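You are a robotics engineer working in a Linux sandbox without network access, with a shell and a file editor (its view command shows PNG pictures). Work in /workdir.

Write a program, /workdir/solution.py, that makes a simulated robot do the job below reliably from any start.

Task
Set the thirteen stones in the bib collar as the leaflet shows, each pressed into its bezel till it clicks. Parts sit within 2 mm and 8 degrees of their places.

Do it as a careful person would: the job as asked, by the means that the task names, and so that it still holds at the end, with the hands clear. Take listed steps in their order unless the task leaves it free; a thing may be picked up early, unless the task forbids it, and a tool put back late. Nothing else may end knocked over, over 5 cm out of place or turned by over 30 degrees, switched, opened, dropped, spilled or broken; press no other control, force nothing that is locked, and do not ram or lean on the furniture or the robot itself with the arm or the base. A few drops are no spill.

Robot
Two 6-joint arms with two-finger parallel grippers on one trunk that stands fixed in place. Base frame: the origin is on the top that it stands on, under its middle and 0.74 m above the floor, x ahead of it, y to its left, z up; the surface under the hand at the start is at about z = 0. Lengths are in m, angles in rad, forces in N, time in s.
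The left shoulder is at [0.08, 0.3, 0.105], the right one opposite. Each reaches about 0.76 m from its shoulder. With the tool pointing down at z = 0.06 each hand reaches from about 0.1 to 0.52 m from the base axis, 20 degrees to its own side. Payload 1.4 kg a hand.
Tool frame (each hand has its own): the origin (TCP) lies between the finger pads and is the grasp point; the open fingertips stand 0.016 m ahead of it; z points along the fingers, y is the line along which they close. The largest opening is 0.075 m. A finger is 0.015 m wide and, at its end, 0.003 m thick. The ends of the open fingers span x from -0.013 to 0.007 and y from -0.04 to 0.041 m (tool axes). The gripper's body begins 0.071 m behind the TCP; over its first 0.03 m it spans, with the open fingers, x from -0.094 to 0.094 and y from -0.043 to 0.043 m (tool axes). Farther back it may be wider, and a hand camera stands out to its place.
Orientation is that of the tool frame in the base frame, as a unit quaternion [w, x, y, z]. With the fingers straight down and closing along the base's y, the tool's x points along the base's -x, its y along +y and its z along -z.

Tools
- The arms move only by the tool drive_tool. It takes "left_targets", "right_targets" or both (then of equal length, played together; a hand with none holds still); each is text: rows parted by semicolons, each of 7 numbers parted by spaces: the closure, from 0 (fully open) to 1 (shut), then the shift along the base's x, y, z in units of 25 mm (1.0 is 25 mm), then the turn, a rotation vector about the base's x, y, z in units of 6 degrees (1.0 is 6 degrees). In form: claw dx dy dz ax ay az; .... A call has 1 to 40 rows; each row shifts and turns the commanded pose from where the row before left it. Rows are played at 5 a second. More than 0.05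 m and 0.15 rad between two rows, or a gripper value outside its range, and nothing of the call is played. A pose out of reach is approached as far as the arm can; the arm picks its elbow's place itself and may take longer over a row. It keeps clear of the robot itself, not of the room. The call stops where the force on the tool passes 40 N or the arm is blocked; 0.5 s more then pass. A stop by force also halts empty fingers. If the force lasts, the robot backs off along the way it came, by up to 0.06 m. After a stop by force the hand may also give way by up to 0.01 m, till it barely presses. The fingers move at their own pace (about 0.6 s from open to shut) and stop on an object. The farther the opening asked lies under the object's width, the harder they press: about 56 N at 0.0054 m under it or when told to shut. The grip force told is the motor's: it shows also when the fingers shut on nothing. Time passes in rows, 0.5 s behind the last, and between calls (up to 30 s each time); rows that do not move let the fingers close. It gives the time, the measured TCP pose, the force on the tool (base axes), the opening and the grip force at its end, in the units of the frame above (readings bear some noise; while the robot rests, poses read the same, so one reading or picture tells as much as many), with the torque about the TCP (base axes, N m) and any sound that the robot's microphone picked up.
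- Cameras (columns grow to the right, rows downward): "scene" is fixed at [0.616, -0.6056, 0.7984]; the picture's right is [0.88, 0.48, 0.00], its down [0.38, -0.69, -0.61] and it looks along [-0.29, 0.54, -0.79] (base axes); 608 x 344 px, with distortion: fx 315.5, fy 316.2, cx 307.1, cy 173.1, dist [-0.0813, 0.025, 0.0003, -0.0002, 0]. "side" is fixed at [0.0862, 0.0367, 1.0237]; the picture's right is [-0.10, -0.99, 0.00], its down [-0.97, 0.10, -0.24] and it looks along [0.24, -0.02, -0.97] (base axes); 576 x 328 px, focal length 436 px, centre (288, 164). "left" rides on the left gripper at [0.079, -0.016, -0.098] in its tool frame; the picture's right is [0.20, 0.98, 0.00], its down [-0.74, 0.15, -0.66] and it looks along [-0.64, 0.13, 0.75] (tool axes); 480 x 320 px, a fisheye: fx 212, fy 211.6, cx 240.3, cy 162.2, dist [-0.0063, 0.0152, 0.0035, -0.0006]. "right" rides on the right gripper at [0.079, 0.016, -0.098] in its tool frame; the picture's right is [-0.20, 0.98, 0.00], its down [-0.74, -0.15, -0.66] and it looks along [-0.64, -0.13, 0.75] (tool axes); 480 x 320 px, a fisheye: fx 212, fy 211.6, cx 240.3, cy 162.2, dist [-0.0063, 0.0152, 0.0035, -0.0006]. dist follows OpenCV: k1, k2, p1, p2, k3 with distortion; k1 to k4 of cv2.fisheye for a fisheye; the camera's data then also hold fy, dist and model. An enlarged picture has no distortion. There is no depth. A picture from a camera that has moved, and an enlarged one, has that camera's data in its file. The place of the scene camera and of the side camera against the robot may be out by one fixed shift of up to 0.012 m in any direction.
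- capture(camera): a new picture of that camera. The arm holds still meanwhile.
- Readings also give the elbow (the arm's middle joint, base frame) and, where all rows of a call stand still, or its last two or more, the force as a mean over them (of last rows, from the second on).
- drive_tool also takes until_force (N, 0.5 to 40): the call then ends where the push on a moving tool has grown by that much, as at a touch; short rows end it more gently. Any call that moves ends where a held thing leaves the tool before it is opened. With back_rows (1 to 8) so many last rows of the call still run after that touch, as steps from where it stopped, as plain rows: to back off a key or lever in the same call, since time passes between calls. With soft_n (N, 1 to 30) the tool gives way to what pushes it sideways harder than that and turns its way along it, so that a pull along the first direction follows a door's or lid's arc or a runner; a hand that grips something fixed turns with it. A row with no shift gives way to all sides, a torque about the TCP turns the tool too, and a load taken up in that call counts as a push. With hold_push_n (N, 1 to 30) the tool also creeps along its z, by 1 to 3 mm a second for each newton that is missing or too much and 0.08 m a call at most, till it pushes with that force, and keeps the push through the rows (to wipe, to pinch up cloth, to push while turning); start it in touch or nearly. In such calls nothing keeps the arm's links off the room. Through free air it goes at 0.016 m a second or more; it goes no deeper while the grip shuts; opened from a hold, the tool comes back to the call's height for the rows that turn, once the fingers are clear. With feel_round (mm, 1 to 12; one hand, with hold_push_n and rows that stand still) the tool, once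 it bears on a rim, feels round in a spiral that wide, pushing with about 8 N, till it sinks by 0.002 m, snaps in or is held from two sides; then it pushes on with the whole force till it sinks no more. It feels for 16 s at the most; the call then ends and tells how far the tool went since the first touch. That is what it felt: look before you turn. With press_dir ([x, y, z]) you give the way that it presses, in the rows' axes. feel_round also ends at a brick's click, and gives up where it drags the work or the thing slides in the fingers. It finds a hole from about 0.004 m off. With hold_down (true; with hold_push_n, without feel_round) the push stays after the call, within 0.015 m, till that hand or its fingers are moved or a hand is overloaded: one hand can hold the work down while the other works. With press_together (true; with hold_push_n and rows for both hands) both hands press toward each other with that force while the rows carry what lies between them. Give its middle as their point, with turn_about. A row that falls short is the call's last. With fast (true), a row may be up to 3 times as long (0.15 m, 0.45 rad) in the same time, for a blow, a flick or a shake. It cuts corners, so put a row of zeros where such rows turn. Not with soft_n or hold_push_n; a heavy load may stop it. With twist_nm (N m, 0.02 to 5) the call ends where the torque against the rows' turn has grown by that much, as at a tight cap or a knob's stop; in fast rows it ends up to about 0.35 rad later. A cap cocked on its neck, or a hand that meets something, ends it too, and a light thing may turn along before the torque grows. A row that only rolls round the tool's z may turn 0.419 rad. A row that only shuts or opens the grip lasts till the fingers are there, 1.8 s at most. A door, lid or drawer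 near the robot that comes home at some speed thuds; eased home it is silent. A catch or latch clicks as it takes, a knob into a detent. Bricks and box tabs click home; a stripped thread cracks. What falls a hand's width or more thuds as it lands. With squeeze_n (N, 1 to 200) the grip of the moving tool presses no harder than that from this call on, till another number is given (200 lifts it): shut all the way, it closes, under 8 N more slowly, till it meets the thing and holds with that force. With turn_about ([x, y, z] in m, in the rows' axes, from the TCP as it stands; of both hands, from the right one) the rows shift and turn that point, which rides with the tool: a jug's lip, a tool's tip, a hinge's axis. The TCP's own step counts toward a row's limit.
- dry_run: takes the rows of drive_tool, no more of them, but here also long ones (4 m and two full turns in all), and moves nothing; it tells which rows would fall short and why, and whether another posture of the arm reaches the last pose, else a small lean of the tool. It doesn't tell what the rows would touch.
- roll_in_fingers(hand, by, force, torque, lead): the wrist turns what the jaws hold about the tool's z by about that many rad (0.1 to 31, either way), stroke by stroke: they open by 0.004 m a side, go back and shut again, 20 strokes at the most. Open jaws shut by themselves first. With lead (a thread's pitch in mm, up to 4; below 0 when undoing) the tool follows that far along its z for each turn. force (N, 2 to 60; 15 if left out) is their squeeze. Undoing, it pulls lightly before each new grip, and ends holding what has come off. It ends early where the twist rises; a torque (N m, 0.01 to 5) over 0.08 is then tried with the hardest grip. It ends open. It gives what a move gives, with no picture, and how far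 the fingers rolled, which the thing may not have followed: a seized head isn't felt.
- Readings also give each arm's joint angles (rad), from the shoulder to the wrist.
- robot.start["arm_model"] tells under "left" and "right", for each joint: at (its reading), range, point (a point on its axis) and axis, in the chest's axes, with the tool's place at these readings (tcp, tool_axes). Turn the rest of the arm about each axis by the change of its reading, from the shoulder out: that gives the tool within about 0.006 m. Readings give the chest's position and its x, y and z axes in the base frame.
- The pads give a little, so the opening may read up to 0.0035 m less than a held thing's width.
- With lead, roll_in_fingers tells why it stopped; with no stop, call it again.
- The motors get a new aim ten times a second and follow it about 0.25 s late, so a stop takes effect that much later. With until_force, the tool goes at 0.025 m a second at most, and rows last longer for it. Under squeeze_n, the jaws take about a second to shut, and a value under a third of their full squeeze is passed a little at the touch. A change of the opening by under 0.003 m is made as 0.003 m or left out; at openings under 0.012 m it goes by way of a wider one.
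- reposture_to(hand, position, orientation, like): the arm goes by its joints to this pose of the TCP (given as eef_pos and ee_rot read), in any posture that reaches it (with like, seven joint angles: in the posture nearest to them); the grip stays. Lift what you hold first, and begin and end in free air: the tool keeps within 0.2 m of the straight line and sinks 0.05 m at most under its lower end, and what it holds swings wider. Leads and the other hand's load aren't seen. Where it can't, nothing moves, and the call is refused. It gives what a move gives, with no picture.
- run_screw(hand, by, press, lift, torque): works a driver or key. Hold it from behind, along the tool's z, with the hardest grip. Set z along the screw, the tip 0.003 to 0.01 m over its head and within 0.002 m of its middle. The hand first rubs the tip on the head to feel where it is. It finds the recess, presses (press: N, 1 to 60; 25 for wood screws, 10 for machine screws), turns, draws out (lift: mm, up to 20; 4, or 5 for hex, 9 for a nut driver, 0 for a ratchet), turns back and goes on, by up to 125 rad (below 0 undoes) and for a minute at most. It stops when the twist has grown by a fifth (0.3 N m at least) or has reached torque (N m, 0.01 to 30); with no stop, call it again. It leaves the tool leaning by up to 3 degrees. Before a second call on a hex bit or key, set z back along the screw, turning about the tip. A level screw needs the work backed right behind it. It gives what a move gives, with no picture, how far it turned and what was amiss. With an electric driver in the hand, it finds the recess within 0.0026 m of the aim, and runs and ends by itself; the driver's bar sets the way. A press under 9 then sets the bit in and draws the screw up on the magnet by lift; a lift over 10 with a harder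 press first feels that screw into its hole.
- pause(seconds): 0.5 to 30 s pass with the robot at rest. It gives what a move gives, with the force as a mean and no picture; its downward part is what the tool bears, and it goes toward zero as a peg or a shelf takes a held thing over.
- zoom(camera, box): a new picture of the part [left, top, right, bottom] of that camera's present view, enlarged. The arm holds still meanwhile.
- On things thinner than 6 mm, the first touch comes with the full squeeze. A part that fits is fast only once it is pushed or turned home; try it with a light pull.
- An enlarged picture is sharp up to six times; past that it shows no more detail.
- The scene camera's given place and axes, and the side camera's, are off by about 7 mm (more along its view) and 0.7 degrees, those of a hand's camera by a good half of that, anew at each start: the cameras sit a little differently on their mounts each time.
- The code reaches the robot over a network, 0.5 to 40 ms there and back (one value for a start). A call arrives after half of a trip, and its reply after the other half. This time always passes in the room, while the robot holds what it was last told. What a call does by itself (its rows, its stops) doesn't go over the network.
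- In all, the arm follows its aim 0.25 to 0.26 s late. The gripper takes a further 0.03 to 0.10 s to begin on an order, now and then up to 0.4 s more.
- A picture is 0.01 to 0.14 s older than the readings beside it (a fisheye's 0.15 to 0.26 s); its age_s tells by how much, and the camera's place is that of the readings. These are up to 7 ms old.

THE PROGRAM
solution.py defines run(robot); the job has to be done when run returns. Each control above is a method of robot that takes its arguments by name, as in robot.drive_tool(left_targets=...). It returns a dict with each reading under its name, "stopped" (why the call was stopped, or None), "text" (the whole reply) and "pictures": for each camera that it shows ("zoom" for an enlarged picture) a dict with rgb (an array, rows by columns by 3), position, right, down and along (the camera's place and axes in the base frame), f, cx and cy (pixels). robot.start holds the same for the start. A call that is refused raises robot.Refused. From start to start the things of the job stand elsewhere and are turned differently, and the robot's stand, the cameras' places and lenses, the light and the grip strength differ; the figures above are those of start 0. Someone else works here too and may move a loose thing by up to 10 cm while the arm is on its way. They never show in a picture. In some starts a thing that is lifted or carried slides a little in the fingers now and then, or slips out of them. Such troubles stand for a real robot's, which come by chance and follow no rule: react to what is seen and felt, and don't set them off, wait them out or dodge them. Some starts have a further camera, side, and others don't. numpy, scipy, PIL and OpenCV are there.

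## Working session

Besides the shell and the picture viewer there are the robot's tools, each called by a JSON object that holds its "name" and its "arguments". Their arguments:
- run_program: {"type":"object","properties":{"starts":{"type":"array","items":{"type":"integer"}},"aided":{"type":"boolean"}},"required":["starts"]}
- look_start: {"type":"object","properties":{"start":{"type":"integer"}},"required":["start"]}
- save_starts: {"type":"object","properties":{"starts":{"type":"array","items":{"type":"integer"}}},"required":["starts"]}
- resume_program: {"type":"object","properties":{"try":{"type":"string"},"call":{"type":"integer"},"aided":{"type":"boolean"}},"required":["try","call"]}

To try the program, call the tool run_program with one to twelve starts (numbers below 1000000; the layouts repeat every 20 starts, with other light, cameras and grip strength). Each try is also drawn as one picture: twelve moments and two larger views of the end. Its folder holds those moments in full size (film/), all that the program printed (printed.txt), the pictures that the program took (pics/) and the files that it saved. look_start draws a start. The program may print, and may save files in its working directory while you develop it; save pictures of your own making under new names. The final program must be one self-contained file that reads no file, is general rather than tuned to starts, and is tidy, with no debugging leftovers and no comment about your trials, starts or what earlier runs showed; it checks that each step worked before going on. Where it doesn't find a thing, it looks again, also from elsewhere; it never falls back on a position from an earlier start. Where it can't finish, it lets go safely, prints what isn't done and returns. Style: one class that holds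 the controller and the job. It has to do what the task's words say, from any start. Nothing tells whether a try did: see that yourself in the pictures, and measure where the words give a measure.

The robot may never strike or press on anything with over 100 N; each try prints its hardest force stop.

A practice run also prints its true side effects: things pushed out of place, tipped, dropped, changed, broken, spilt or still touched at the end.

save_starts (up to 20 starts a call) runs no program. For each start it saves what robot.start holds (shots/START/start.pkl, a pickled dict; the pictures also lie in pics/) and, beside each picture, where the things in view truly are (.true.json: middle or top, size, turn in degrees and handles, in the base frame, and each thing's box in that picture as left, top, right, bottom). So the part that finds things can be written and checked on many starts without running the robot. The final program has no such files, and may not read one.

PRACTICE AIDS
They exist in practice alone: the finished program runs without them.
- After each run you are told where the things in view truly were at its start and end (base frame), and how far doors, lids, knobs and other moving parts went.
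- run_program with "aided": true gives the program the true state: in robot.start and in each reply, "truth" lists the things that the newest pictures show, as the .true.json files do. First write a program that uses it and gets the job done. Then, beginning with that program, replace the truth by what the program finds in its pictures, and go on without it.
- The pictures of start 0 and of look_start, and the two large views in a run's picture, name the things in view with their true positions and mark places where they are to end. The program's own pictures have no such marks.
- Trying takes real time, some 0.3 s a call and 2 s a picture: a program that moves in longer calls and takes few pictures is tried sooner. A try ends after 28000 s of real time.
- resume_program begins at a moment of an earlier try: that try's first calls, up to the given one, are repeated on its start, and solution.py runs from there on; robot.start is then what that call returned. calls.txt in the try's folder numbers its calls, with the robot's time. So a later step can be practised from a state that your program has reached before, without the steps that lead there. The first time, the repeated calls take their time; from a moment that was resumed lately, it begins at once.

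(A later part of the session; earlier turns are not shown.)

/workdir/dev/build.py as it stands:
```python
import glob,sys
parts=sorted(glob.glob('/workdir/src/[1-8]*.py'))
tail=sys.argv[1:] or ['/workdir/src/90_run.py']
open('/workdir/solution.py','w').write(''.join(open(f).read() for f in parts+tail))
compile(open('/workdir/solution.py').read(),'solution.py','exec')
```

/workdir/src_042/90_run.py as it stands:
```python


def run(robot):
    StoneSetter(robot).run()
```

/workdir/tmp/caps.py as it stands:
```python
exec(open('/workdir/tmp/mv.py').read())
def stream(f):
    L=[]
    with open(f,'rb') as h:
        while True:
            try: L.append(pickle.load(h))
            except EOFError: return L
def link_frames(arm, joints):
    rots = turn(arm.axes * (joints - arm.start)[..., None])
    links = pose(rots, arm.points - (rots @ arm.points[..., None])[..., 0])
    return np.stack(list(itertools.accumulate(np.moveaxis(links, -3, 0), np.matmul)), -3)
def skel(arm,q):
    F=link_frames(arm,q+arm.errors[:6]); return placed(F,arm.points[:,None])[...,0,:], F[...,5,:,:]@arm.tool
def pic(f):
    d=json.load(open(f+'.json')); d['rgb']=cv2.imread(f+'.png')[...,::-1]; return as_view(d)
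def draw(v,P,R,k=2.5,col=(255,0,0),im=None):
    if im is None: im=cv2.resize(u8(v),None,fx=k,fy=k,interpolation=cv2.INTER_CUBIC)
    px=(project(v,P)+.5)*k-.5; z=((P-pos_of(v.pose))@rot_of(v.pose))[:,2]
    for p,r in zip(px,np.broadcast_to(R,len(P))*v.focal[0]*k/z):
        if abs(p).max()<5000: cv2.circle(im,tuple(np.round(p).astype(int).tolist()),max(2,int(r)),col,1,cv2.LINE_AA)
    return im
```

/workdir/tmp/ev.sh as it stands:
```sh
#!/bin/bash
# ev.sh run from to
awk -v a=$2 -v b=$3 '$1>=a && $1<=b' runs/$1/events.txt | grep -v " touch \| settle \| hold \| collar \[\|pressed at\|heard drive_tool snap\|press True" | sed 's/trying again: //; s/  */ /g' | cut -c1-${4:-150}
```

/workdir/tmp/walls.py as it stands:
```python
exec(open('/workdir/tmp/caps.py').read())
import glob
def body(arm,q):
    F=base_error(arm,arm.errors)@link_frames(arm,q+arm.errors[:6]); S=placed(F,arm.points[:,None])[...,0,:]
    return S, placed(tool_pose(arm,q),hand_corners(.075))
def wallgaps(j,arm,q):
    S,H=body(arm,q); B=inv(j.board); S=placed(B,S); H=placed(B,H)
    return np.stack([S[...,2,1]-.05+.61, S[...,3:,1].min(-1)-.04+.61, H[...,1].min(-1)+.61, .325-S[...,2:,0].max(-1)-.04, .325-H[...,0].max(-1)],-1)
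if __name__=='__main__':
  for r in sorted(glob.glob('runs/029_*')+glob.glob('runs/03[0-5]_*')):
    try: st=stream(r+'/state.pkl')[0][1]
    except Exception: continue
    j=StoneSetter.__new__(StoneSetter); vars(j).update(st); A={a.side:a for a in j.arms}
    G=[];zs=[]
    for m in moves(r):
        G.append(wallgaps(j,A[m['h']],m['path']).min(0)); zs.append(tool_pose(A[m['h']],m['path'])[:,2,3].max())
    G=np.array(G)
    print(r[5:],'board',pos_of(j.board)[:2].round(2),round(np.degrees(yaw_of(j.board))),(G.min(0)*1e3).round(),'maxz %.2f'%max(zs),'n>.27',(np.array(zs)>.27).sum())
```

{"name": "run_program", "arguments": {"starts": [84,91,93,81,82,86,90,92,94,96,99,83], "aided": true}}

```text
start 84: the program ran to its end; ended at 1157 s after 766 calls; force stops 0; side effects: none; picture: runs/042_start84/film.png
truly, at the start (base frame, m): teal round stone middle [0.356, -0.003, 0.018], turned 40.0 degrees; teal round stone middle [0.29, -0.021, 0.018], turned -87.0 degrees; teal round stone middle [0.395, 0.033, 0.018], turned -50.0 degrees; teal round stone middle [0.129, 0.023, 0.018], turned 129.0 degrees; red round stone middle [0.658, -0.195, 0.018], turned 117.0 degrees; red round stone middle [0.59, -0.163, 0.018], turned -103.0 degrees; yellow round stone middle [0.397, 0.076, 0.018], turned -142.0 degrees; purple hexagon stone middle [0.506, -0.318, 0.018], turned 100.0 degrees; green drop stone middle [0.214, -0.066, 0.018], turned 102.0 degrees; white oval stone middle [0.22, 0.155, 0.018], turned 73.0 degrees; white oval stone middle [0.129, 0.085, 0.018], turned 116.0 degrees; blue square stone middle [0.596, -0.284, 0.018], turned -81.0 degrees; blue square stone middle [0.315, -0.215, 0.018], turned -1.0 degrees; bib collar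 middle [0.423, -0.1, 0.015], turned -45.0 degrees; beige project board middle [0.414, -0.11, 0.009], turned -45.0 degrees; leaflet middle [0.593, 0.084, 0.133], turned -45.0 degrees
truly, at the end (base frame, m): teal round stone middle [0.485, -0.145, 0.021], turned 85.0 degrees; teal round stone middle [0.379, -0.103, 0.021], turned -118.0 degrees; teal round stone middle [0.423, -0.146, 0.021], turned -171.0 degrees; teal round stone middle [0.377, -0.042, 0.021], turned 101.0 degrees; red round stone middle [0.454, -0.152, 0.021], turned 137.0 degrees; red round stone middle [0.372, -0.073, 0.021], turned -66.0 degrees; yellow round stone middle [0.397, -0.129, 0.021], turned 80.0 degrees; purple hexagon stone middle [0.376, -0.15, 0.021], turned -164.0 degrees; green drop stone middle [0.353, -0.175, 0.021], turned -44.0 degrees; white oval stone middle [0.352, -0.126, 0.021], turned -44.0 degrees; white oval stone middle [0.401, -0.173, 0.021], turned 134.0 degrees; blue square stone middle [0.434, -0.181, 0.021], turned -44.0 degrees; blue square stone middle [0.343, -0.093, 0.021], turned 46.0 degrees; bib collar middle [0.42, -0.105, 0.015], turned -44.0 degrees; beige project board middle [0.414, -0.11, 0.009], turned -45.0 degrees; leaflet middle [0.593, 0.084, 0.133], turned -45.0 degrees
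397 trying again: the blue stone is not where it was
414 trying again: no blue stone is in sight
432 trying again: no blue stone is in sight
set 13 clock 1157 real 1807 prints 8

start 91: the program ran to its end; ended at 882 s after 598 calls; force stops 0; side effects: none; picture: runs/042_start91/film.png
truly, at the start (base frame, m): teal round stone middle [0.49, 0.13, 0.018], turned -142.0 degrees; teal round stone middle [0.34, 0.168, 0.018], turned -116.0 degrees; teal round stone middle [0.402, -0.247, 0.018], turned 75.0 degrees; teal round stone middle [0.187, -0.026, 0.007], turned 81.0 degrees; red round stone middle [0.433, -0.377, 0.006], turned -81.0 degrees; red round stone middle [0.359, -0.192, 0.018], turned 103.0 degrees; yellow round stone middle [0.371, 0.207, 0.018], turned -93.0 degrees; purple hexagon stone middle [0.207, -0.223, 0.011], turned 90.0 degrees; green drop stone middle [0.298, 0.301, 0.018], turned -98.0 degrees; white oval stone middle [0.41, 0.268, 0.018], turned -165.0 degrees; white oval stone middle [0.23, 0.152, 0.018], turned -111.0 degrees; blue square stone middle [0.363, -0.378, 0.006], turned -63.0 degrees; blue square stone middle [0.235, -0.175, 0.018], turned -52.0 degrees; beige project board middle [0.365, -0.02, 0.009], turned -90.0 degrees; bib collar middle [0.378, -0.02, 0.015], turned -90.0 degrees; leaflet middle [0.623, -0.02, 0.133], turned -90.0 degrees
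truly, at the end (base frame, m): teal round stone middle [0.348, 0.013, 0.021], turned 144.0 degrees; teal round stone middle [0.39, 0.058, 0.021], turned -56.0 degrees; teal round stone middle [0.349, -0.049, 0.021], turned 116.0 degrees; teal round stone middle [0.392, -0.092, 0.021], turned 130.0 degrees; red round stone middle [0.366, -0.075, 0.021], turned 11.0 degrees; red round stone middle [0.364, 0.039, 0.021], turned 26.0 degrees; yellow round stone middle [0.342, -0.018, 0.021], turned 149.0 degrees; purple hexagon stone middle [0.312, -0.019, 0.021], turned 31.0 degrees; green drop stone middle [0.278, -0.019, 0.021], turned -92.0 degrees; white oval stone middle [0.313, 0.015, 0.021], turned -89.0 degrees; white oval stone middle [0.314, -0.052, 0.021], turned -87.0 degrees; blue square stone middle [0.332, -0.081, 0.021], turned 1.0 degrees; blue square stone middle [0.329, 0.045, 0.021], turned -89.0 degrees; bib collar middle [0.376, -0.017, 0.015], turned -89.0 degrees; beige project board middle [0.365, -0.02, 0.009], turned -90.0 degrees
598 all thirteen stones clicked home
set 13 clock 882 real 1524 prints 1

start 93: the program ran to its end; ended at 1005 s after 732 calls; force stops 0; side effects: none; picture: runs/042_start93/film.png
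truly, at the start (base frame, m): teal round stone middle [0.419, -0.246, 0.018], turned 86.0 degrees; teal round stone middle [0.431, 0.104, 0.018], turned 100.0 degrees; teal round stone middle [0.49, -0.298, 0.018], turned -179.0 degrees; teal round stone middle [0.28, 0.231, 0.006], turned 59.0 degrees; red round stone middle [0.359, -0.474, 0.006], turned 44.0 degrees; red round stone middle [0.364, -0.321, 0.018], turned 43.0 degrees; yellow round stone middle [0.482, 0.008, 0.018], turned 88.0 degrees; purple hexagon stone middle [0.149, -0.296, 0.006], turned -121.0 degrees; green drop stone middle [0.312, 0.081, 0.018], turned 61.0 degrees; white oval stone middle [0.445, 0.161, 0.018], turned 44.0 degrees; white oval stone middle [0.197, 0.067, 0.006], turned -19.0 degrees; blue square stone middle [0.344, -0.432, 0.018], turned -81.0 degrees; blue square stone middle [0.193, -0.177, 0.006], turned 151.0 degrees; beige project board middle [0.365, -0.12, 0.009], turned -90.0 degrees; bib collar middle [0.378, -0.12, 0.015], turned -90.0 degrees; leaflet middle [0.636, -0.069, 0.133], turned -91.0 degrees
truly, at the end (base frame, m): teal round stone middle [0.348, -0.151, 0.021], turned 110.0 degrees; teal round stone middle [0.348, -0.09, 0.021], turned -147.0 degrees; teal round stone middle [0.39, -0.195, 0.021], turned 102.0 degrees; teal round stone middle [0.391, -0.046, 0.021], turned 42.0 degrees; red round stone middle [0.365, -0.177, 0.021], turned 132.0 degrees; red round stone middle [0.366, -0.063, 0.021], turned 38.0 degrees; yellow round stone middle [0.342, -0.12, 0.021], turned 96.0 degrees; purple hexagon stone middle [0.312, -0.12, 0.021], turned -150.0 degrees; green drop stone middle [0.278, -0.12, 0.021], turned -91.0 degrees; white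 oval stone middle [0.313, -0.086, 0.021], turned 91.0 degrees; white oval stone middle [0.313, -0.154, 0.021], turned -91.0 degrees; blue square stone middle [0.33, -0.183, 0.021], turned -91.0 degrees; blue square stone middle [0.331, -0.057, 0.021], turned 0.0 degrees; bib collar middle [0.376, -0.12, 0.015], turned -90.0 degrees; beige project board middle [0.365, -0.12, 0.009], turned -90.0 degrees
150 trying again: the teal stone is not where it was
732 all thirteen stones clicked home
set 13 clock 1004 real 1644 prints 2

start 81: the program ran to its end; ended at 845 s after 557 calls; force stops 0; side effects: none; picture: runs/042_start81/film.png
truly, at the start (base frame, m): teal round stone middle [0.454, 0.178, 0.018], turned 83.0 degrees; teal round stone middle [0.445, 0.14, 0.018], turned 40.0 degrees; teal round stone middle [0.384, -0.238, 0.018], turned 33.0 degrees; teal round stone middle [0.275, 0.252, 0.018], turned -89.0 degrees; red round stone middle [0.442, -0.329, 0.018], turned 125.0 degrees; red round stone middle [0.449, -0.146, 0.018], turned -74.0 degrees; yellow round stone middle [0.478, 0.209, 0.018], turned -74.0 degrees; purple hexagon stone middle [0.181, -0.019, 0.006], turned -40.0 degrees; green drop stone middle [0.254, 0.15, 0.018], turned 148.0 degrees; white oval stone middle [0.33, 0.297, 0.018], turned 35.0 degrees; white oval stone middle [0.223, 0.245, 0.018], turned 17.0 degrees; blue square stone middle [0.383, -0.346, 0.018], turned 29.0 degrees; blue square stone middle [0.243, -0.151, 0.018], turned -14.0 degrees; beige project board middle [0.365, -0.02, 0.009], turned -90.0 degrees; bib collar middle [0.378, -0.02, 0.015], turned -90.0 degrees; leaflet middle [0.633, -0.012, 0.133], turned -91.0 degrees
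truly, at the end (base frame, m): teal round stone middle [0.35, 0.013, 0.021], turned -35.0 degrees; teal round stone middle [0.35, -0.049, 0.021], turned 174.0 degrees; teal round stone middle [0.393, -0.093, 0.021], turned 42.0 degrees; teal round stone middle [0.392, 0.057, 0.021], turned -158.0 degrees; red round stone middle [0.367, -0.075, 0.021], turned 154.0 degrees; red round stone middle [0.367, 0.039, 0.021], turned -15.0 degrees; yellow round stone middle [0.344, -0.018, 0.021], turned -103.0 degrees; purple hexagon stone middle [0.314, -0.018, 0.021], turned -30.0 degrees; green drop stone middle [0.28, -0.019, 0.021], turned -91.0 degrees; white oval stone middle [0.315, 0.016, 0.021], turned 89.0 degrees; white oval stone middle [0.315, -0.052, 0.021], turned 92.0 degrees; blue square stone middle [0.333, -0.081, 0.021], turned 0.0 degrees; blue square stone middle [0.332, 0.045, 0.021], turned -90.0 degrees; bib collar middle [0.377, -0.018, 0.015], turned -90.0 degrees; beige project board middle [0.365, -0.02, 0.009], turned -90.0 degrees
557 all thirteen stones clicked home
set 13 clock 845 real 1347 prints 1

start 82: the program ran to its end; ended at 949 s after 614 calls; force stops 0; side effects: none; picture: runs/042_start82/film.png
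truly, at the start (base frame, m): teal round stone middle [0.404, 0.244, 0.018], turned -89.0 degrees; teal round stone middle [0.359, 0.143, 0.018], turned -14.0 degrees; teal round stone middle [0.354, -0.169, 0.018], turned 23.0 degrees; teal round stone middle [0.224, 0.2, 0.018], turned 131.0 degrees; red round stone middle [0.388, -0.258, 0.018], turned 172.0 degrees; red round stone middle [0.402, -0.185, 0.018], turned -28.0 degrees; yellow round stone middle [0.398, 0.195, 0.018], turned 29.0 degrees; purple hexagon stone middle [0.231, -0.291, 0.018], turned -176.0 degrees; green drop stone middle [0.259, 0.369, 0.018], turned 16.0 degrees; white oval stone middle [0.301, 0.39, 0.006], turned -77.0 degrees; white oval stone middle [0.18, 0.19, 0.018], turned -43.0 degrees; blue square stone middle [0.337, -0.275, 0.018], turned 123.0 degrees; blue square stone middle [0.299, -0.328, 0.006], turned -12.0 degrees; beige project board middle [0.315, 0.03, 0.009], turned -90.0 degrees; bib collar middle [0.328, 0.03, 0.015], turned -90.0 degrees; leaflet middle [0.573, 0.03, 0.133], turned -90.0 degrees
truly, at the end (base frame, m): teal round stone middle [0.343, 0.106, 0.021], turned -102.0 degrees; teal round stone middle [0.302, 0.0, 0.021], turned -14.0 degrees; teal round stone middle [0.345, -0.044, 0.021], turned 53.0 degrees; teal round stone middle [0.301, 0.061, 0.021], turned 118.0 degrees; red round stone middle [0.319, -0.026, 0.021], turned -148.0 degrees; red round stone middle [0.317, 0.088, 0.021], turned -95.0 degrees; yellow round stone middle [0.295, 0.03, 0.021], turned 0.0 degrees; purple hexagon stone middle [0.265, 0.03, 0.021], turned -89.0 degrees; green drop stone middle [0.231, 0.029, 0.021], turned -91.0 degrees; white oval stone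 middle [0.267, -0.004, 0.021], turned -89.0 degrees; white oval stone middle [0.266, 0.064, 0.021], turned 92.0 degrees; blue square stone middle [0.283, 0.093, 0.021], turned 92.0 degrees; blue square stone middle [0.284, -0.033, 0.021], turned -178.0 degrees; bib collar middle [0.329, 0.031, 0.015], turned -89.0 degrees; beige project board middle [0.315, 0.03, 0.009], turned -90.0 degrees; leaflet middle [0.573, 0.03, 0.133], turned -90.0 degrees
579 trying again: the purple stone is not where it was
614 all thirteen stones clicked home
set 13 clock 949 real 1509 prints 2

start 86: the program ran to its end; ended at 976 s after 637 calls; force stops 0; side effects: none; picture: runs/042_start86/film.png
truly, at the start (base frame, m): teal round stone middle [0.326, 0.152, 0.018], turned 108.0 degrees; teal round stone middle [0.452, 0.167, 0.018], turned 102.0 degrees; teal round stone middle [0.455, -0.185, 0.018], turned 48.0 degrees; teal round stone middle [0.195, 0.151, 0.006], turned -75.0 degrees; red round stone middle [0.428, -0.327, 0.018], turned -8.0 degrees; red round stone middle [0.429, -0.242, 0.018], turned -158.0 degrees; yellow round stone middle [0.437, 0.133, 0.018], turned 180.0 degrees; purple hexagon stone middle [0.191, -0.192, 0.006], turned 39.0 degrees; green drop stone middle [0.312, 0.334, 0.006], turned 5.0 degrees; white oval stone middle [0.438, 0.259, 0.018], turned 127.0 degrees; white oval stone middle [0.276, 0.102, 0.018], turned 99.0 degrees; blue square stone middle [0.363, -0.382, 0.006], turned -147.0 degrees; blue square stone middle [0.194, -0.153, 0.006], turned 99.0 degrees; beige project board middle [0.365, -0.02, 0.009], turned -90.0 degrees; bib collar middle [0.378, -0.02, 0.015], turned -90.0 degrees; leaflet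 middle [0.631, -0.061, 0.133], turned -92.0 degrees
truly, at the end (base frame, m): teal round stone middle [0.349, -0.048, 0.021], turned 2.0 degrees; teal round stone middle [0.394, 0.056, 0.021], turned 82.0 degrees; teal round stone middle [0.391, -0.093, 0.021], turned 56.0 degrees; teal round stone middle [0.35, 0.013, 0.021], turned -33.0 degrees; red round stone middle [0.366, -0.075, 0.021], turned 63.0 degrees; red round stone middle [0.368, 0.039, 0.021], turned 156.0 degrees; yellow round stone middle [0.344, -0.017, 0.021], turned -155.0 degrees; purple hexagon stone middle [0.314, -0.017, 0.021], turned -91.0 degrees; green drop stone middle [0.28, -0.016, 0.021], turned -92.0 degrees; white oval stone middle [0.316, 0.017, 0.021], turned 92.0 degrees; white oval stone middle [0.314, -0.051, 0.021], turned 92.0 degrees; blue square stone middle [0.331, -0.08, 0.021], turned -90.0 degrees; blue square stone middle [0.333, 0.046, 0.021], turned 89.0 degrees; bib collar middle [0.377, -0.018, 0.015], turned -91.0 degrees; beige project board middle [0.365, -0.02, 0.009], turned -90.0 degrees
313 trying again: the red stone is not where it was
319 trying again: the red stone is not where it was
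637 all thirteen stones clicked home
set 13 clock 976 real 1543 prints 3

start 90: the program ran to its end; ended at 916 s after 588 calls; force stops 0; side effects: none; picture: runs/042_start90/film.png
truly, at the start (base frame, m): teal round stone middle [0.364, 0.097, 0.018], turned -151.0 degrees; teal round stone middle [0.396, 0.189, 0.018], turned 33.0 degrees; teal round stone middle [0.38, -0.213, 0.018], turned -153.0 degrees; teal round stone middle [0.291, 0.285, 0.018], turned 119.0 degrees; red round stone middle [0.409, -0.274, 0.018], turned 161.0 degrees; red round stone middle [0.426, -0.192, 0.018], turned -147.0 degrees; yellow round stone middle [0.459, 0.156, 0.018], turned -138.0 degrees; purple hexagon stone middle [0.098, -0.072, 0.006], turned -11.0 degrees; green drop stone middle [0.208, 0.164, 0.014], turned -80.0 degrees; white oval stone middle [0.459, 0.216, 0.018], turned 88.0 degrees; white oval stone middle [0.192, -0.133, 0.006], turned 23.0 degrees; blue square stone middle [0.326, -0.304, 0.018], turned 88.0 degrees; blue square stone middle [0.244, -0.22, 0.018], turned 23.0 degrees; beige project board middle [0.365, -0.02, 0.009], turned -90.0 degrees; bib collar middle [0.378, -0.02, 0.015], turned -90.0 degrees; leaflet middle [0.628, 0.003, 0.133], turned -89.0 degrees
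truly, at the end (base frame, m): teal round stone middle [0.35, -0.047, 0.021], turned -81.0 degrees; teal round stone middle [0.351, 0.014, 0.021], turned 4.0 degrees; teal round stone middle [0.391, -0.093, 0.021], turned 129.0 degrees; teal round stone middle [0.395, 0.057, 0.021], turned 72.0 degrees; red round stone middle [0.366, -0.074, 0.021], turned 143.0 degrees; red round stone middle [0.369, 0.04, 0.021], turned -148.0 degrees; yellow round stone middle [0.344, -0.017, 0.021], turned 144.0 degrees; purple hexagon stone middle [0.314, -0.016, 0.021], turned -91.0 degrees; green drop stone middle [0.28, -0.015, 0.021], turned -93.0 degrees; white oval stone middle [0.316, 0.018, 0.021], turned 91.0 degrees; white oval stone middle [0.315, -0.05, 0.021], turned -91.0 degrees; blue square stone middle [0.331, -0.08, 0.021], turned 89.0 degrees; blue square stone middle [0.334, 0.047, 0.021], turned 89.0 degrees; bib collar middle [0.378, -0.017, 0.015], turned -91.0 degrees; beige project board middle [0.365, -0.02, 0.009], turned -90.0 degrees
588 all thirteen stones clicked home
set 13 clock 916 real 1476 prints 1

start 92: the program ran to its end; ended at 849 s after 558 calls; force stops 0; side effects: none; picture: runs/042_start92/film.png
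truly, at the start (base frame, m): teal round stone middle [0.388, 0.167, 0.018], turned 180.0 degrees; teal round stone middle [0.422, 0.188, 0.018], turned 108.0 degrees; teal round stone middle [0.497, -0.095, 0.018], turned -149.0 degrees; teal round stone middle [0.258, 0.208, 0.018], turned 172.0 degrees; red round stone middle [0.413, -0.21, 0.018], turned -117.0 degrees; red round stone middle [0.481, 0.163, 0.018], turned 61.0 degrees; yellow round stone middle [0.461, 0.255, 0.018], turned -134.0 degrees; purple hexagon stone middle [0.208, -0.08, 0.012], turned -109.0 degrees; green drop stone middle [0.263, -0.148, 0.018], turned 92.0 degrees; white oval stone middle [0.355, 0.325, 0.018], turned -3.0 degrees; white oval stone middle [0.199, 0.205, 0.006], turned -15.0 degrees; blue square stone middle [0.462, -0.221, 0.018], turned 152.0 degrees; blue square stone middle [0.26, -0.246, 0.018], turned -88.0 degrees; beige project board middle [0.365, 0.03, 0.009], turned -90.0 degrees; bib collar middle [0.378, 0.03, 0.015], turned -90.0 degrees; leaflet middle [0.634, -0.009, 0.133], turned -90.0 degrees
truly, at the end (base frame, m): teal round stone middle [0.352, -0.003, 0.021], turned 176.0 degrees; teal round stone middle [0.352, 0.058, 0.021], turned 92.0 degrees; teal round stone middle [0.394, -0.048, 0.021], turned 134.0 degrees; teal round stone middle [0.395, 0.102, 0.021], turned 158.0 degrees; red round stone middle [0.369, -0.029, 0.021], turned -85.0 degrees; red round stone middle [0.369, 0.084, 0.021], turned 137.0 degrees; yellow round stone middle [0.346, 0.028, 0.021], turned 177.0 degrees; purple hexagon stone middle [0.316, 0.028, 0.021], turned 30.0 degrees; green drop stone middle [0.282, 0.028, 0.021], turned -93.0 degrees; white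 oval stone middle [0.317, 0.062, 0.021], turned -88.0 degrees; white oval stone middle [0.317, -0.006, 0.021], turned -91.0 degrees; blue square stone middle [0.335, 0.091, 0.021], turned 180.0 degrees; blue square stone middle [0.334, -0.035, 0.021], turned -1.0 degrees; bib collar middle [0.379, 0.027, 0.015], turned -90.0 degrees; beige project board middle [0.365, 0.03, 0.009], turned -90.0 degrees
175 trying again: the teal stone is not where it was
558 all thirteen stones clicked home
set 13 clock 849 real 1378 prints 2

start 94: the program ran to its end; ended at 845 s after 537 calls; force stops 0; side effects: none; picture: runs/042_start94/film.png
truly, at the start (base frame, m): teal round stone middle [0.298, 0.131, 0.018], turned 166.0 degrees; teal round stone middle [0.321, -0.191, 0.018], turned -180.0 degrees; teal round stone middle [0.342, -0.229, 0.018], turned -150.0 degrees; teal round stone middle [0.226, 0.284, 0.008], turned 1.0 degrees; red round stone middle [0.362, -0.345, 0.018], turned -141.0 degrees; red round stone middle [0.288, -0.299, 0.018], turned -54.0 degrees; yellow round stone middle [0.361, 0.129, 0.018], turned -70.0 degrees; purple hexagon stone middle [0.213, -0.26, 0.018], turned -74.0 degrees; green drop stone middle [0.207, 0.159, 0.018], turned 6.0 degrees; white oval stone middle [0.324, 0.226, 0.018], turned 37.0 degrees; white oval stone middle [0.261, 0.123, 0.018], turned -139.0 degrees; blue square stone middle [0.342, -0.311, 0.018], turned -78.0 degrees; blue square stone middle [0.267, -0.342, 0.018], turned 75.0 degrees; beige project board middle [0.315, -0.07, 0.009], turned -90.0 degrees; bib collar middle [0.328, -0.07, 0.015], turned -90.0 degrees; leaflet middle [0.573, -0.07, 0.133], turned -90.0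 degrees
truly, at the end (base frame, m): teal round stone middle [0.337, 0.005, 0.021], turned 93.0 degrees; teal round stone middle [0.296, -0.04, 0.021], turned -150.0 degrees; teal round stone middle [0.297, -0.102, 0.021], turned -132.0 degrees; teal round stone middle [0.34, -0.145, 0.021], turned -138.0 degrees; red round stone middle [0.314, -0.128, 0.021], turned -97.0 degrees; red round stone middle [0.312, -0.014, 0.021], turned -9.0 degrees; yellow round stone middle [0.29, -0.071, 0.021], turned 171.0 degrees; purple hexagon stone middle [0.26, -0.072, 0.021], turned 31.0 degrees; green drop stone middle [0.226, -0.072, 0.021], turned -87.0 degrees; white oval stone middle [0.261, -0.038, 0.021], turned 94.0 degrees; white oval stone middle [0.262, -0.106, 0.021], turned 90.0 degrees; blue square stone middle [0.277, -0.008, 0.021], turned 1.0 degrees; blue square stone middle [0.28, -0.135, 0.021], turned 91.0 degrees; bib collar middle [0.324, -0.071, 0.015], turned -89.0 degrees; beige project board middle [0.315, -0.07, 0.009], turned -90.0 degrees; leaflet middle [0.573, -0.07, 0.133], turned -90.0 degrees
537 all thirteen stones clicked home
set 13 clock 845 real 1330 prints 1

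start 96: the program ran to its end; ended at 1063 s after 678 calls; force stops 0; side effects: none; picture: runs/042_start96/film.png
truly, at the start (base frame, m): teal round stone middle [0.474, 0.071, 0.018], turned -137.0 degrees; teal round stone middle [0.474, 0.001, 0.018], turned -99.0 degrees; teal round stone middle [0.324, -0.259, 0.018], turned 140.0 degrees; teal round stone middle [0.219, 0.062, 0.018], turned -133.0 degrees; red round stone middle [0.355, -0.48, 0.006], turned -163.0 degrees; red round stone middle [0.434, -0.335, 0.018], turned -66.0 degrees; yellow round stone middle [0.439, 0.062, 0.018], turned -38.0 degrees; purple hexagon stone middle [0.189, -0.297, 0.006], turned 127.0 degrees; green drop stone middle [0.293, 0.176, 0.018], turned 144.0 degrees; white oval stone middle [0.474, 0.141, 0.018], turned -102.0 degrees; white oval stone middle [0.312, 0.126, 0.018], turned 47.0 degrees; blue square stone middle [0.411, -0.417, 0.018], turned -51.0 degrees; blue square stone middle [0.196, -0.132, 0.006], turned -154.0 degrees; beige project board middle [0.365, -0.12, 0.009], turned -90.0 degrees; bib collar middle [0.378, -0.12, 0.015], turned -90.0 degrees; leaflet middle [0.634, -0.119, 0.133], turned -89.0 degrees
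truly, at the end (base frame, m): teal round stone middle [0.392, -0.045, 0.021], turned -152.0 degrees; teal round stone middle [0.35, -0.151, 0.021], turned 141.0 degrees; teal round stone middle [0.393, -0.195, 0.021], turned 140.0 degrees; teal round stone middle [0.35, -0.089, 0.021], turned 168.0 degrees; red round stone middle [0.367, -0.177, 0.021], turned -101.0 degrees; red round stone middle [0.367, -0.063, 0.021], turned -22.0 degrees; yellow round stone middle [0.344, -0.12, 0.021], turned -82.0 degrees; purple hexagon stone middle [0.314, -0.12, 0.021], turned 91.0 degrees; green drop stone middle [0.28, -0.12, 0.021], turned -90.0 degrees; white oval stone middle [0.315, -0.086, 0.021], turned -88.0 degrees; white oval stone middle [0.315, -0.154, 0.021], turned 88.0 degrees; blue square stone middle [0.333, -0.183, 0.021], turned 1.0 degrees; blue square stone middle [0.332, -0.057, 0.021], turned 90.0 degrees; bib collar middle [0.377, -0.12, 0.015], turned -90.0 degrees; beige project board middle [0.365, -0.12, 0.009], turned -90.0 degrees; leaflet middle [0.634, -0.119, 0.133], turned -89.0 degrees
460 trying again: what looked like a white stone has not its shape
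484 trying again: the white stone is not where it was
496 trying again: the white stone is not where it was
set 13 clock 1063 real 1765 prints 5

start 99: the program ran to its end; ended at 923 s after 570 calls; force stops 0; side effects: none; picture: runs/042_start99/film.png
truly, at the start (base frame, m): teal round stone middle [0.319, 0.048, 0.018], turned -112.0 degrees; teal round stone middle [0.42, 0.09, 0.018], turned 157.0 degrees; teal round stone middle [0.386, -0.188, 0.018], turned 40.0 degrees; teal round stone middle [0.19, 0.226, 0.018], turned 147.0 degrees; red round stone middle [0.414, -0.329, 0.018], turned 130.0 degrees; red round stone middle [0.38, -0.252, 0.018], turned 68.0 degrees; yellow round stone middle [0.445, 0.124, 0.018], turned 32.0 degrees; purple hexagon stone middle [0.217, -0.316, 0.018], turned 165.0 degrees; green drop stone middle [0.176, -0.078, 0.018], turned -156.0 degrees; white oval stone middle [0.429, 0.196, 0.018], turned 145.0 degrees; white oval stone middle [0.14, 0.106, 0.006], turned -174.0 degrees; blue square stone middle [0.366, -0.378, 0.018], turned 26.0 degrees; blue square stone middle [0.217, -0.19, 0.018], turned -171.0 degrees; beige project board middle [0.315, -0.07, 0.009], turned -90.0 degrees; bib collar middle [0.328, -0.07, 0.015], turned -90.0 degrees; leaflet middle [0.575, -0.046, 0.133], turned -89.0 degrees
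truly, at the end (base frame, m): teal round stone middle [0.299, -0.099, 0.021], turned -39.0 degrees; teal round stone middle [0.3, -0.038, 0.021], turned 127.0 degrees; teal round stone middle [0.341, -0.144, 0.021], turned 55.0 degrees; teal round stone middle [0.343, 0.006, 0.021], turned -96.0 degrees; red round stone middle [0.316, -0.125, 0.021], turned -153.0 degrees; red round stone middle [0.317, -0.012, 0.021], turned 113.0 degrees; yellow round stone middle [0.293, -0.068, 0.021], turned 2.0 degrees; purple hexagon stone middle [0.263, -0.068, 0.021], turned 150.0 degrees; green drop stone middle [0.229, -0.067, 0.021], turned -92.0 degrees; white oval stone middle [0.265, -0.034, 0.021], turned 92.0 degrees; white oval stone middle [0.264, -0.102, 0.021], turned 89.0 degrees; blue square stone middle [0.281, -0.131, 0.021], turned -1.0 degrees; blue square stone middle [0.283, -0.005, 0.021], turned -91.0 degrees; bib collar middle [0.327, -0.069, 0.015], turned -91.0 degrees; beige project board middle [0.315, -0.07, 0.009], turned -90.0 degrees; leaflet middle [0.575, -0.046, 0.133], turned -89.0 degrees
570 all thirteen stones clicked home
set 13 clock 923 real 1543 prints 1

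start 83: the program ran to its end; ended at 962 s after 667 calls; force stops 0; side effects: none; picture: runs/042_start83/film.png
truly, at the start (base frame, m): teal round stone middle [0.443, 0.066, 0.018], turned 156.0 degrees; teal round stone middle [0.358, -0.266, 0.018], turned 92.0 degrees; teal round stone middle [0.411, -0.253, 0.018], turned -167.0 degrees; teal round stone middle [0.287, 0.004, 0.018], turned 79.0 degrees; red round stone middle [0.352, -0.376, 0.018], turned 23.0 degrees; red round stone middle [0.401, -0.326, 0.018], turned 124.0 degrees; yellow round stone middle [0.381, 0.095, 0.018], turned 48.0 degrees; purple hexagon stone middle [0.308, -0.452, 0.018], turned -169.0 degrees; green drop stone middle [0.227, 0.159, 0.018], turned 45.0 degrees; white oval stone middle [0.391, 0.169, 0.018], turned -117.0 degrees; white oval stone middle [0.28, 0.159, 0.018], turned 115.0 degrees; blue square stone middle [0.421, -0.414, 0.018], turned 36.0 degrees; blue square stone middle [0.202, -0.16, 0.01], turned -89.0 degrees; beige project board middle [0.365, -0.12, 0.009], turned -90.0 degrees; bib collar middle [0.378, -0.12, 0.015], turned -90.0 degrees; leaflet middle [0.623, -0.12, 0.133], turned -90.0 degrees
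truly, at the end (base frame, m): teal round stone middle [0.392, -0.043, 0.021], turned 154.0 degrees; teal round stone middle [0.389, -0.192, 0.021], turned 107.0 degrees; teal round stone middle [0.347, -0.147, 0.021], turned -142.0 degrees; teal round stone middle [0.349, -0.086, 0.021], turned 72.0 degrees; red round stone middle [0.364, -0.174, 0.021], turned 58.0 degrees; red round stone middle [0.366, -0.06, 0.021], turned 173.0 degrees; yellow round stone middle [0.342, -0.116, 0.021], turned -16.0 degrees; purple hexagon stone middle [0.312, -0.116, 0.021], turned -91.0 degrees; green drop stone middle [0.278, -0.115, 0.021], turned -92.0 degrees; white oval stone middle [0.314, -0.082, 0.021], turned -90.0 degrees; white oval stone middle [0.313, -0.15, 0.021], turned 90.0 degrees; blue square stone middle [0.329, -0.179, 0.021], turned 90.0 degrees; blue square stone middle [0.332, -0.053, 0.021], turned 179.0 degrees; bib collar middle [0.376, -0.117, 0.015], turned -91.0 degrees; beige project board middle [0.365, -0.12, 0.009], turned -90.0 degrees; leaflet middle [0.623, -0.12, 0.133], turned -90.0 degrees
372 trying again: the red stone is not where it was
667 all thirteen stones clicked home
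set 13 clock 962 real 1687 prints 2
```

```bash
cd /workdir; python3 dev/build.py; grep "   !" runs/042*/events.txt | cut -c1-260; echo ---; grep PRINT runs/042_start{84,96,86}/events.txt | cut -c1-120; tmp/ev.sh 042_start84 385 560; tmp/ev.sh 042_start96 440 560; sed -i "s/for r in sorted(glob.glob('runs\/029_\*')+glob.glob('runs\/03\[0-5\]_\*')):/for r in sorted(glob.glob('runs\/'+sys.argv[1]+'_*')):/" tmp/walls.py; python3 tmp/walls.py 042
```

```text
runs/042_start84/events.txt:590 874    ! drive_tool None ["row 5 (row 5: the arm would meet the robot's body; short by 0.006 m and 0.0 rad)"]
runs/042_start84/events.txt:590 874    !! by ['follow', 'follow', 'park', 'make_room', 'passable', 'passable', 'cheapest', 'go_to_best'] right from [ 99. -31. 118.  82.  71. -69.] to [-12.  -2.  99.  81.  90.   2.] at [102. -12.  90.  82.  72. -64.]
---
runs/042_start84/events.txt:397 602 PRINT trying again: the blue stone is not where it was
runs/042_start84/events.txt:414 623 PRINT trying again: no blue stone is in sight
runs/042_start84/events.txt:432 646 PRINT trying again: no blue stone is in sight
runs/042_start84/events.txt:517 770 PRINT trying again: what looked like a white stone has not its shape
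runs/042_start84/events.txt:592 874 PRINT trying again: the right arm fell short
runs/042_start84/events.txt:651 981 PRINT trying again: the white stone is not where it was
runs/042_start84/events.txt:673 1012 PRINT trying again: the white stone is not where it was
runs/042_start84/events.txt:766 1157 PRINT all thirteen stones clicked home
runs/042_start96/events.txt:460 689 PRINT trying again: what looked like a white stone has not its shape
runs/042_start96/events.txt:484 756 PRINT trying again: the white stone is not where it was
runs/042_start96/events.txt:496 770 PRINT trying again: the white stone is not where it was
runs/042_start96/events.txt:516 798 PRINT trying again: the white stone is not where it was
runs/042_start96/events.txt:678 1063 PRINT all thirteen stones clicked home
runs/042_start86/events.txt:313 494 PRINT trying again: the red stone is not where it was
runs/042_start86/events.txt:319 500 PRINT trying again: the red stone is not where it was
runs/042_start86/events.txt:637 976 PRINT all thirteen stones clicked home
392 597 ===== (113, -34) blue
397 602 inspect [ 337.9 -238.2 6. ] tilt 0 worth [] err [ -8.1 -146.2 -15. ] yaw -45 truetilt 0
397 602 PRINT the blue stone is not where it was
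414 623 PRINT no blue stone is in sight
432 646 PRINT no blue stone is in sight
460 695 inspect [ 617.5 -289.1 18. ] tilt 0 worth [0.91] err [21.5 -5.1 0. ] yaw -0 truetilt 0
462 697 pick right deep tilt 30 w 16.0 level True cost 0.26 [ 1. 40. 74. 33. 86. -4.]
469 707 picked w 14.9 sup [0.93, 0.74] off [ 0.3 0. -0.2]
471 712 put right [282.3 -69. 31.9] tool 30 stone 0
484 727 inspect [287.6 -63.1 18. ] tilt 0 worth [0.88] err [20.6 -5.1 0. ] yaw -1 truetilt 0
486 729 pick right seating tilt 0 w 16.0 level True cost 0.00 [ 52. 20. 100. 55. 89. -5.]
493 741 picked w 14.9 sup [0.9, 0.84] off [-0.1 0. 0.2]
504 755 ===== (116, 17) white
517 770 inspect [142.7 100.6 6. ] tilt 0 worth [0.5, 0.38] err [ 13.7 15.6 -12. ] yaw -26 truetilt 0
517 770 PRINT what looked like a white stone has not its shape
542 825 inspect [241.8 154. 18. ] tilt 0 worth [0.86] err [21.8 -1. 0. ] yaw 0 truetilt 0
544 828 pick left deep tilt 0 w 16.0 level True cost 0.01 [ 38. -0. 126. 52. 89. 21.]
552 842 picked w 14.5 sup [0.89, 0.86] off [-0.7 0. -0.2]
554 848 put left [317.4 -31.6 30.4] tool 0 stone 0
448 676 ===== (116, -17) white
460 689 inspect [292.1 122.3 18. ] tilt 0 worth [0.2, 0.1] err [37.1 36.3 0. ] yaw 44 truetilt 0
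460 689 PRINT what looked like a white stone has not its shape
484 756 inspect [350.6 -93. 25. ] tilt 0 worth [] err [34.6 -7. 4. ] yaw -2 truetilt 0
484 756 PRINT the white stone is not where it was
496 770 inspect [ 349.1 -170.1 25. ] tilt 0 worth [] err [ 33.1 -84.1 4. ] yaw -2 truetilt 0
496 770 PRINT the white stone is not where it was
516 798 inspect [ 391.1 -198.5 25. ] tilt 0 worth [] err [ 75.1 -112.5 4. ] yaw -2 truetilt 0
516 798 PRINT the white stone is not where it was
537 827 inspect [241. 79.1 18. ] tilt 0 worth [0.8] err [-14. -6.9 0. ] yaw -1 truetilt 0
539 830 pick right seating tilt 0 w 16.0 level True cost 0.24 [ 58. 35. 78. 64. 89. 103.]
547 847 picked w 14.7 sup [0.89, 0.84] off [-0.3 0. -0.2]
558 862 ===== (149.4, 0) green
042_start81 board [0.37 0.01] 0 [241. 222. 201. 105. 109.] maxz 0.20 n>.27 0
042_start82 board [0.34 0.04] 0 [153.  65.  80.  91. 106.] maxz 0.20 n>.27 0
042_start83 board [ 0.38 -0.11] 0 [254. 179. 161. 114. 126.] maxz 0.20 n>.27 0
042_start84 board [ 0.43 -0.11] 45 [468. 182. 159.  19.   7.] maxz 0.23 n>.27 0
042_start86 board [ 0.37 -0.01] 0 [153.  83.  88.  78.  68.] maxz 0.21 n>.27 0
042_start90 board [ 0.38 -0.03] 0 [203. 214. 197. 106. 114.] maxz 0.20 n>.27 0
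042_start91 board [ 0.36 -0.03] 0 [204. 155. 130. 109. 115.] maxz 0.20 n>.27 0
042_start92 board [0.37 0.02] 0 [133. 175. 155. 106. 109.] maxz 0.20 n>.27 0
042_start93 board [ 0.37 -0.13] 0 [286. 148. 137. 100. 105.] maxz 0.20 n>.27 0
042_start94 board [ 0.32 -0.08] 0 [293. 231. 216. 128. 137.] maxz 0.21 n>.27 0
042_start96 board [ 0.35 -0.13] 0 [279.  71.  59. 116. 106.] maxz 0.20 n>.27 0
042_start99 board [ 0.34 -0.06] 0 [212. 172. 171.  87.  94.] maxz 0.21 n>.27 0
```

```bash
cd /workdir && ls && wc -l solution.py src/* && awk 'length>120' solution.py | wc -l && python3 -m pyflakes solution.py
```

```text
dev
old
pics
runs
shots
solution.py
src
src_030
src_031
src_033
src_034
src_042
start0
tmp
  1871 solution.py
   121 src/10_head.py
    78 src/20_parts.py
   217 src/25_arm.py
   136 src/30_pics.py
   111 src/40_collar.py
   231 src/45_stone.py
    56 src/50_grasp.py
   306 src/60_motion.py
   105 src/65_look.py
   140 src/70_find.py
   113 src/75_plan.py
   253 src/80_job.py
     4 src/90_run.py
  3742 total
0
python3.13: No module named pyflakes
```

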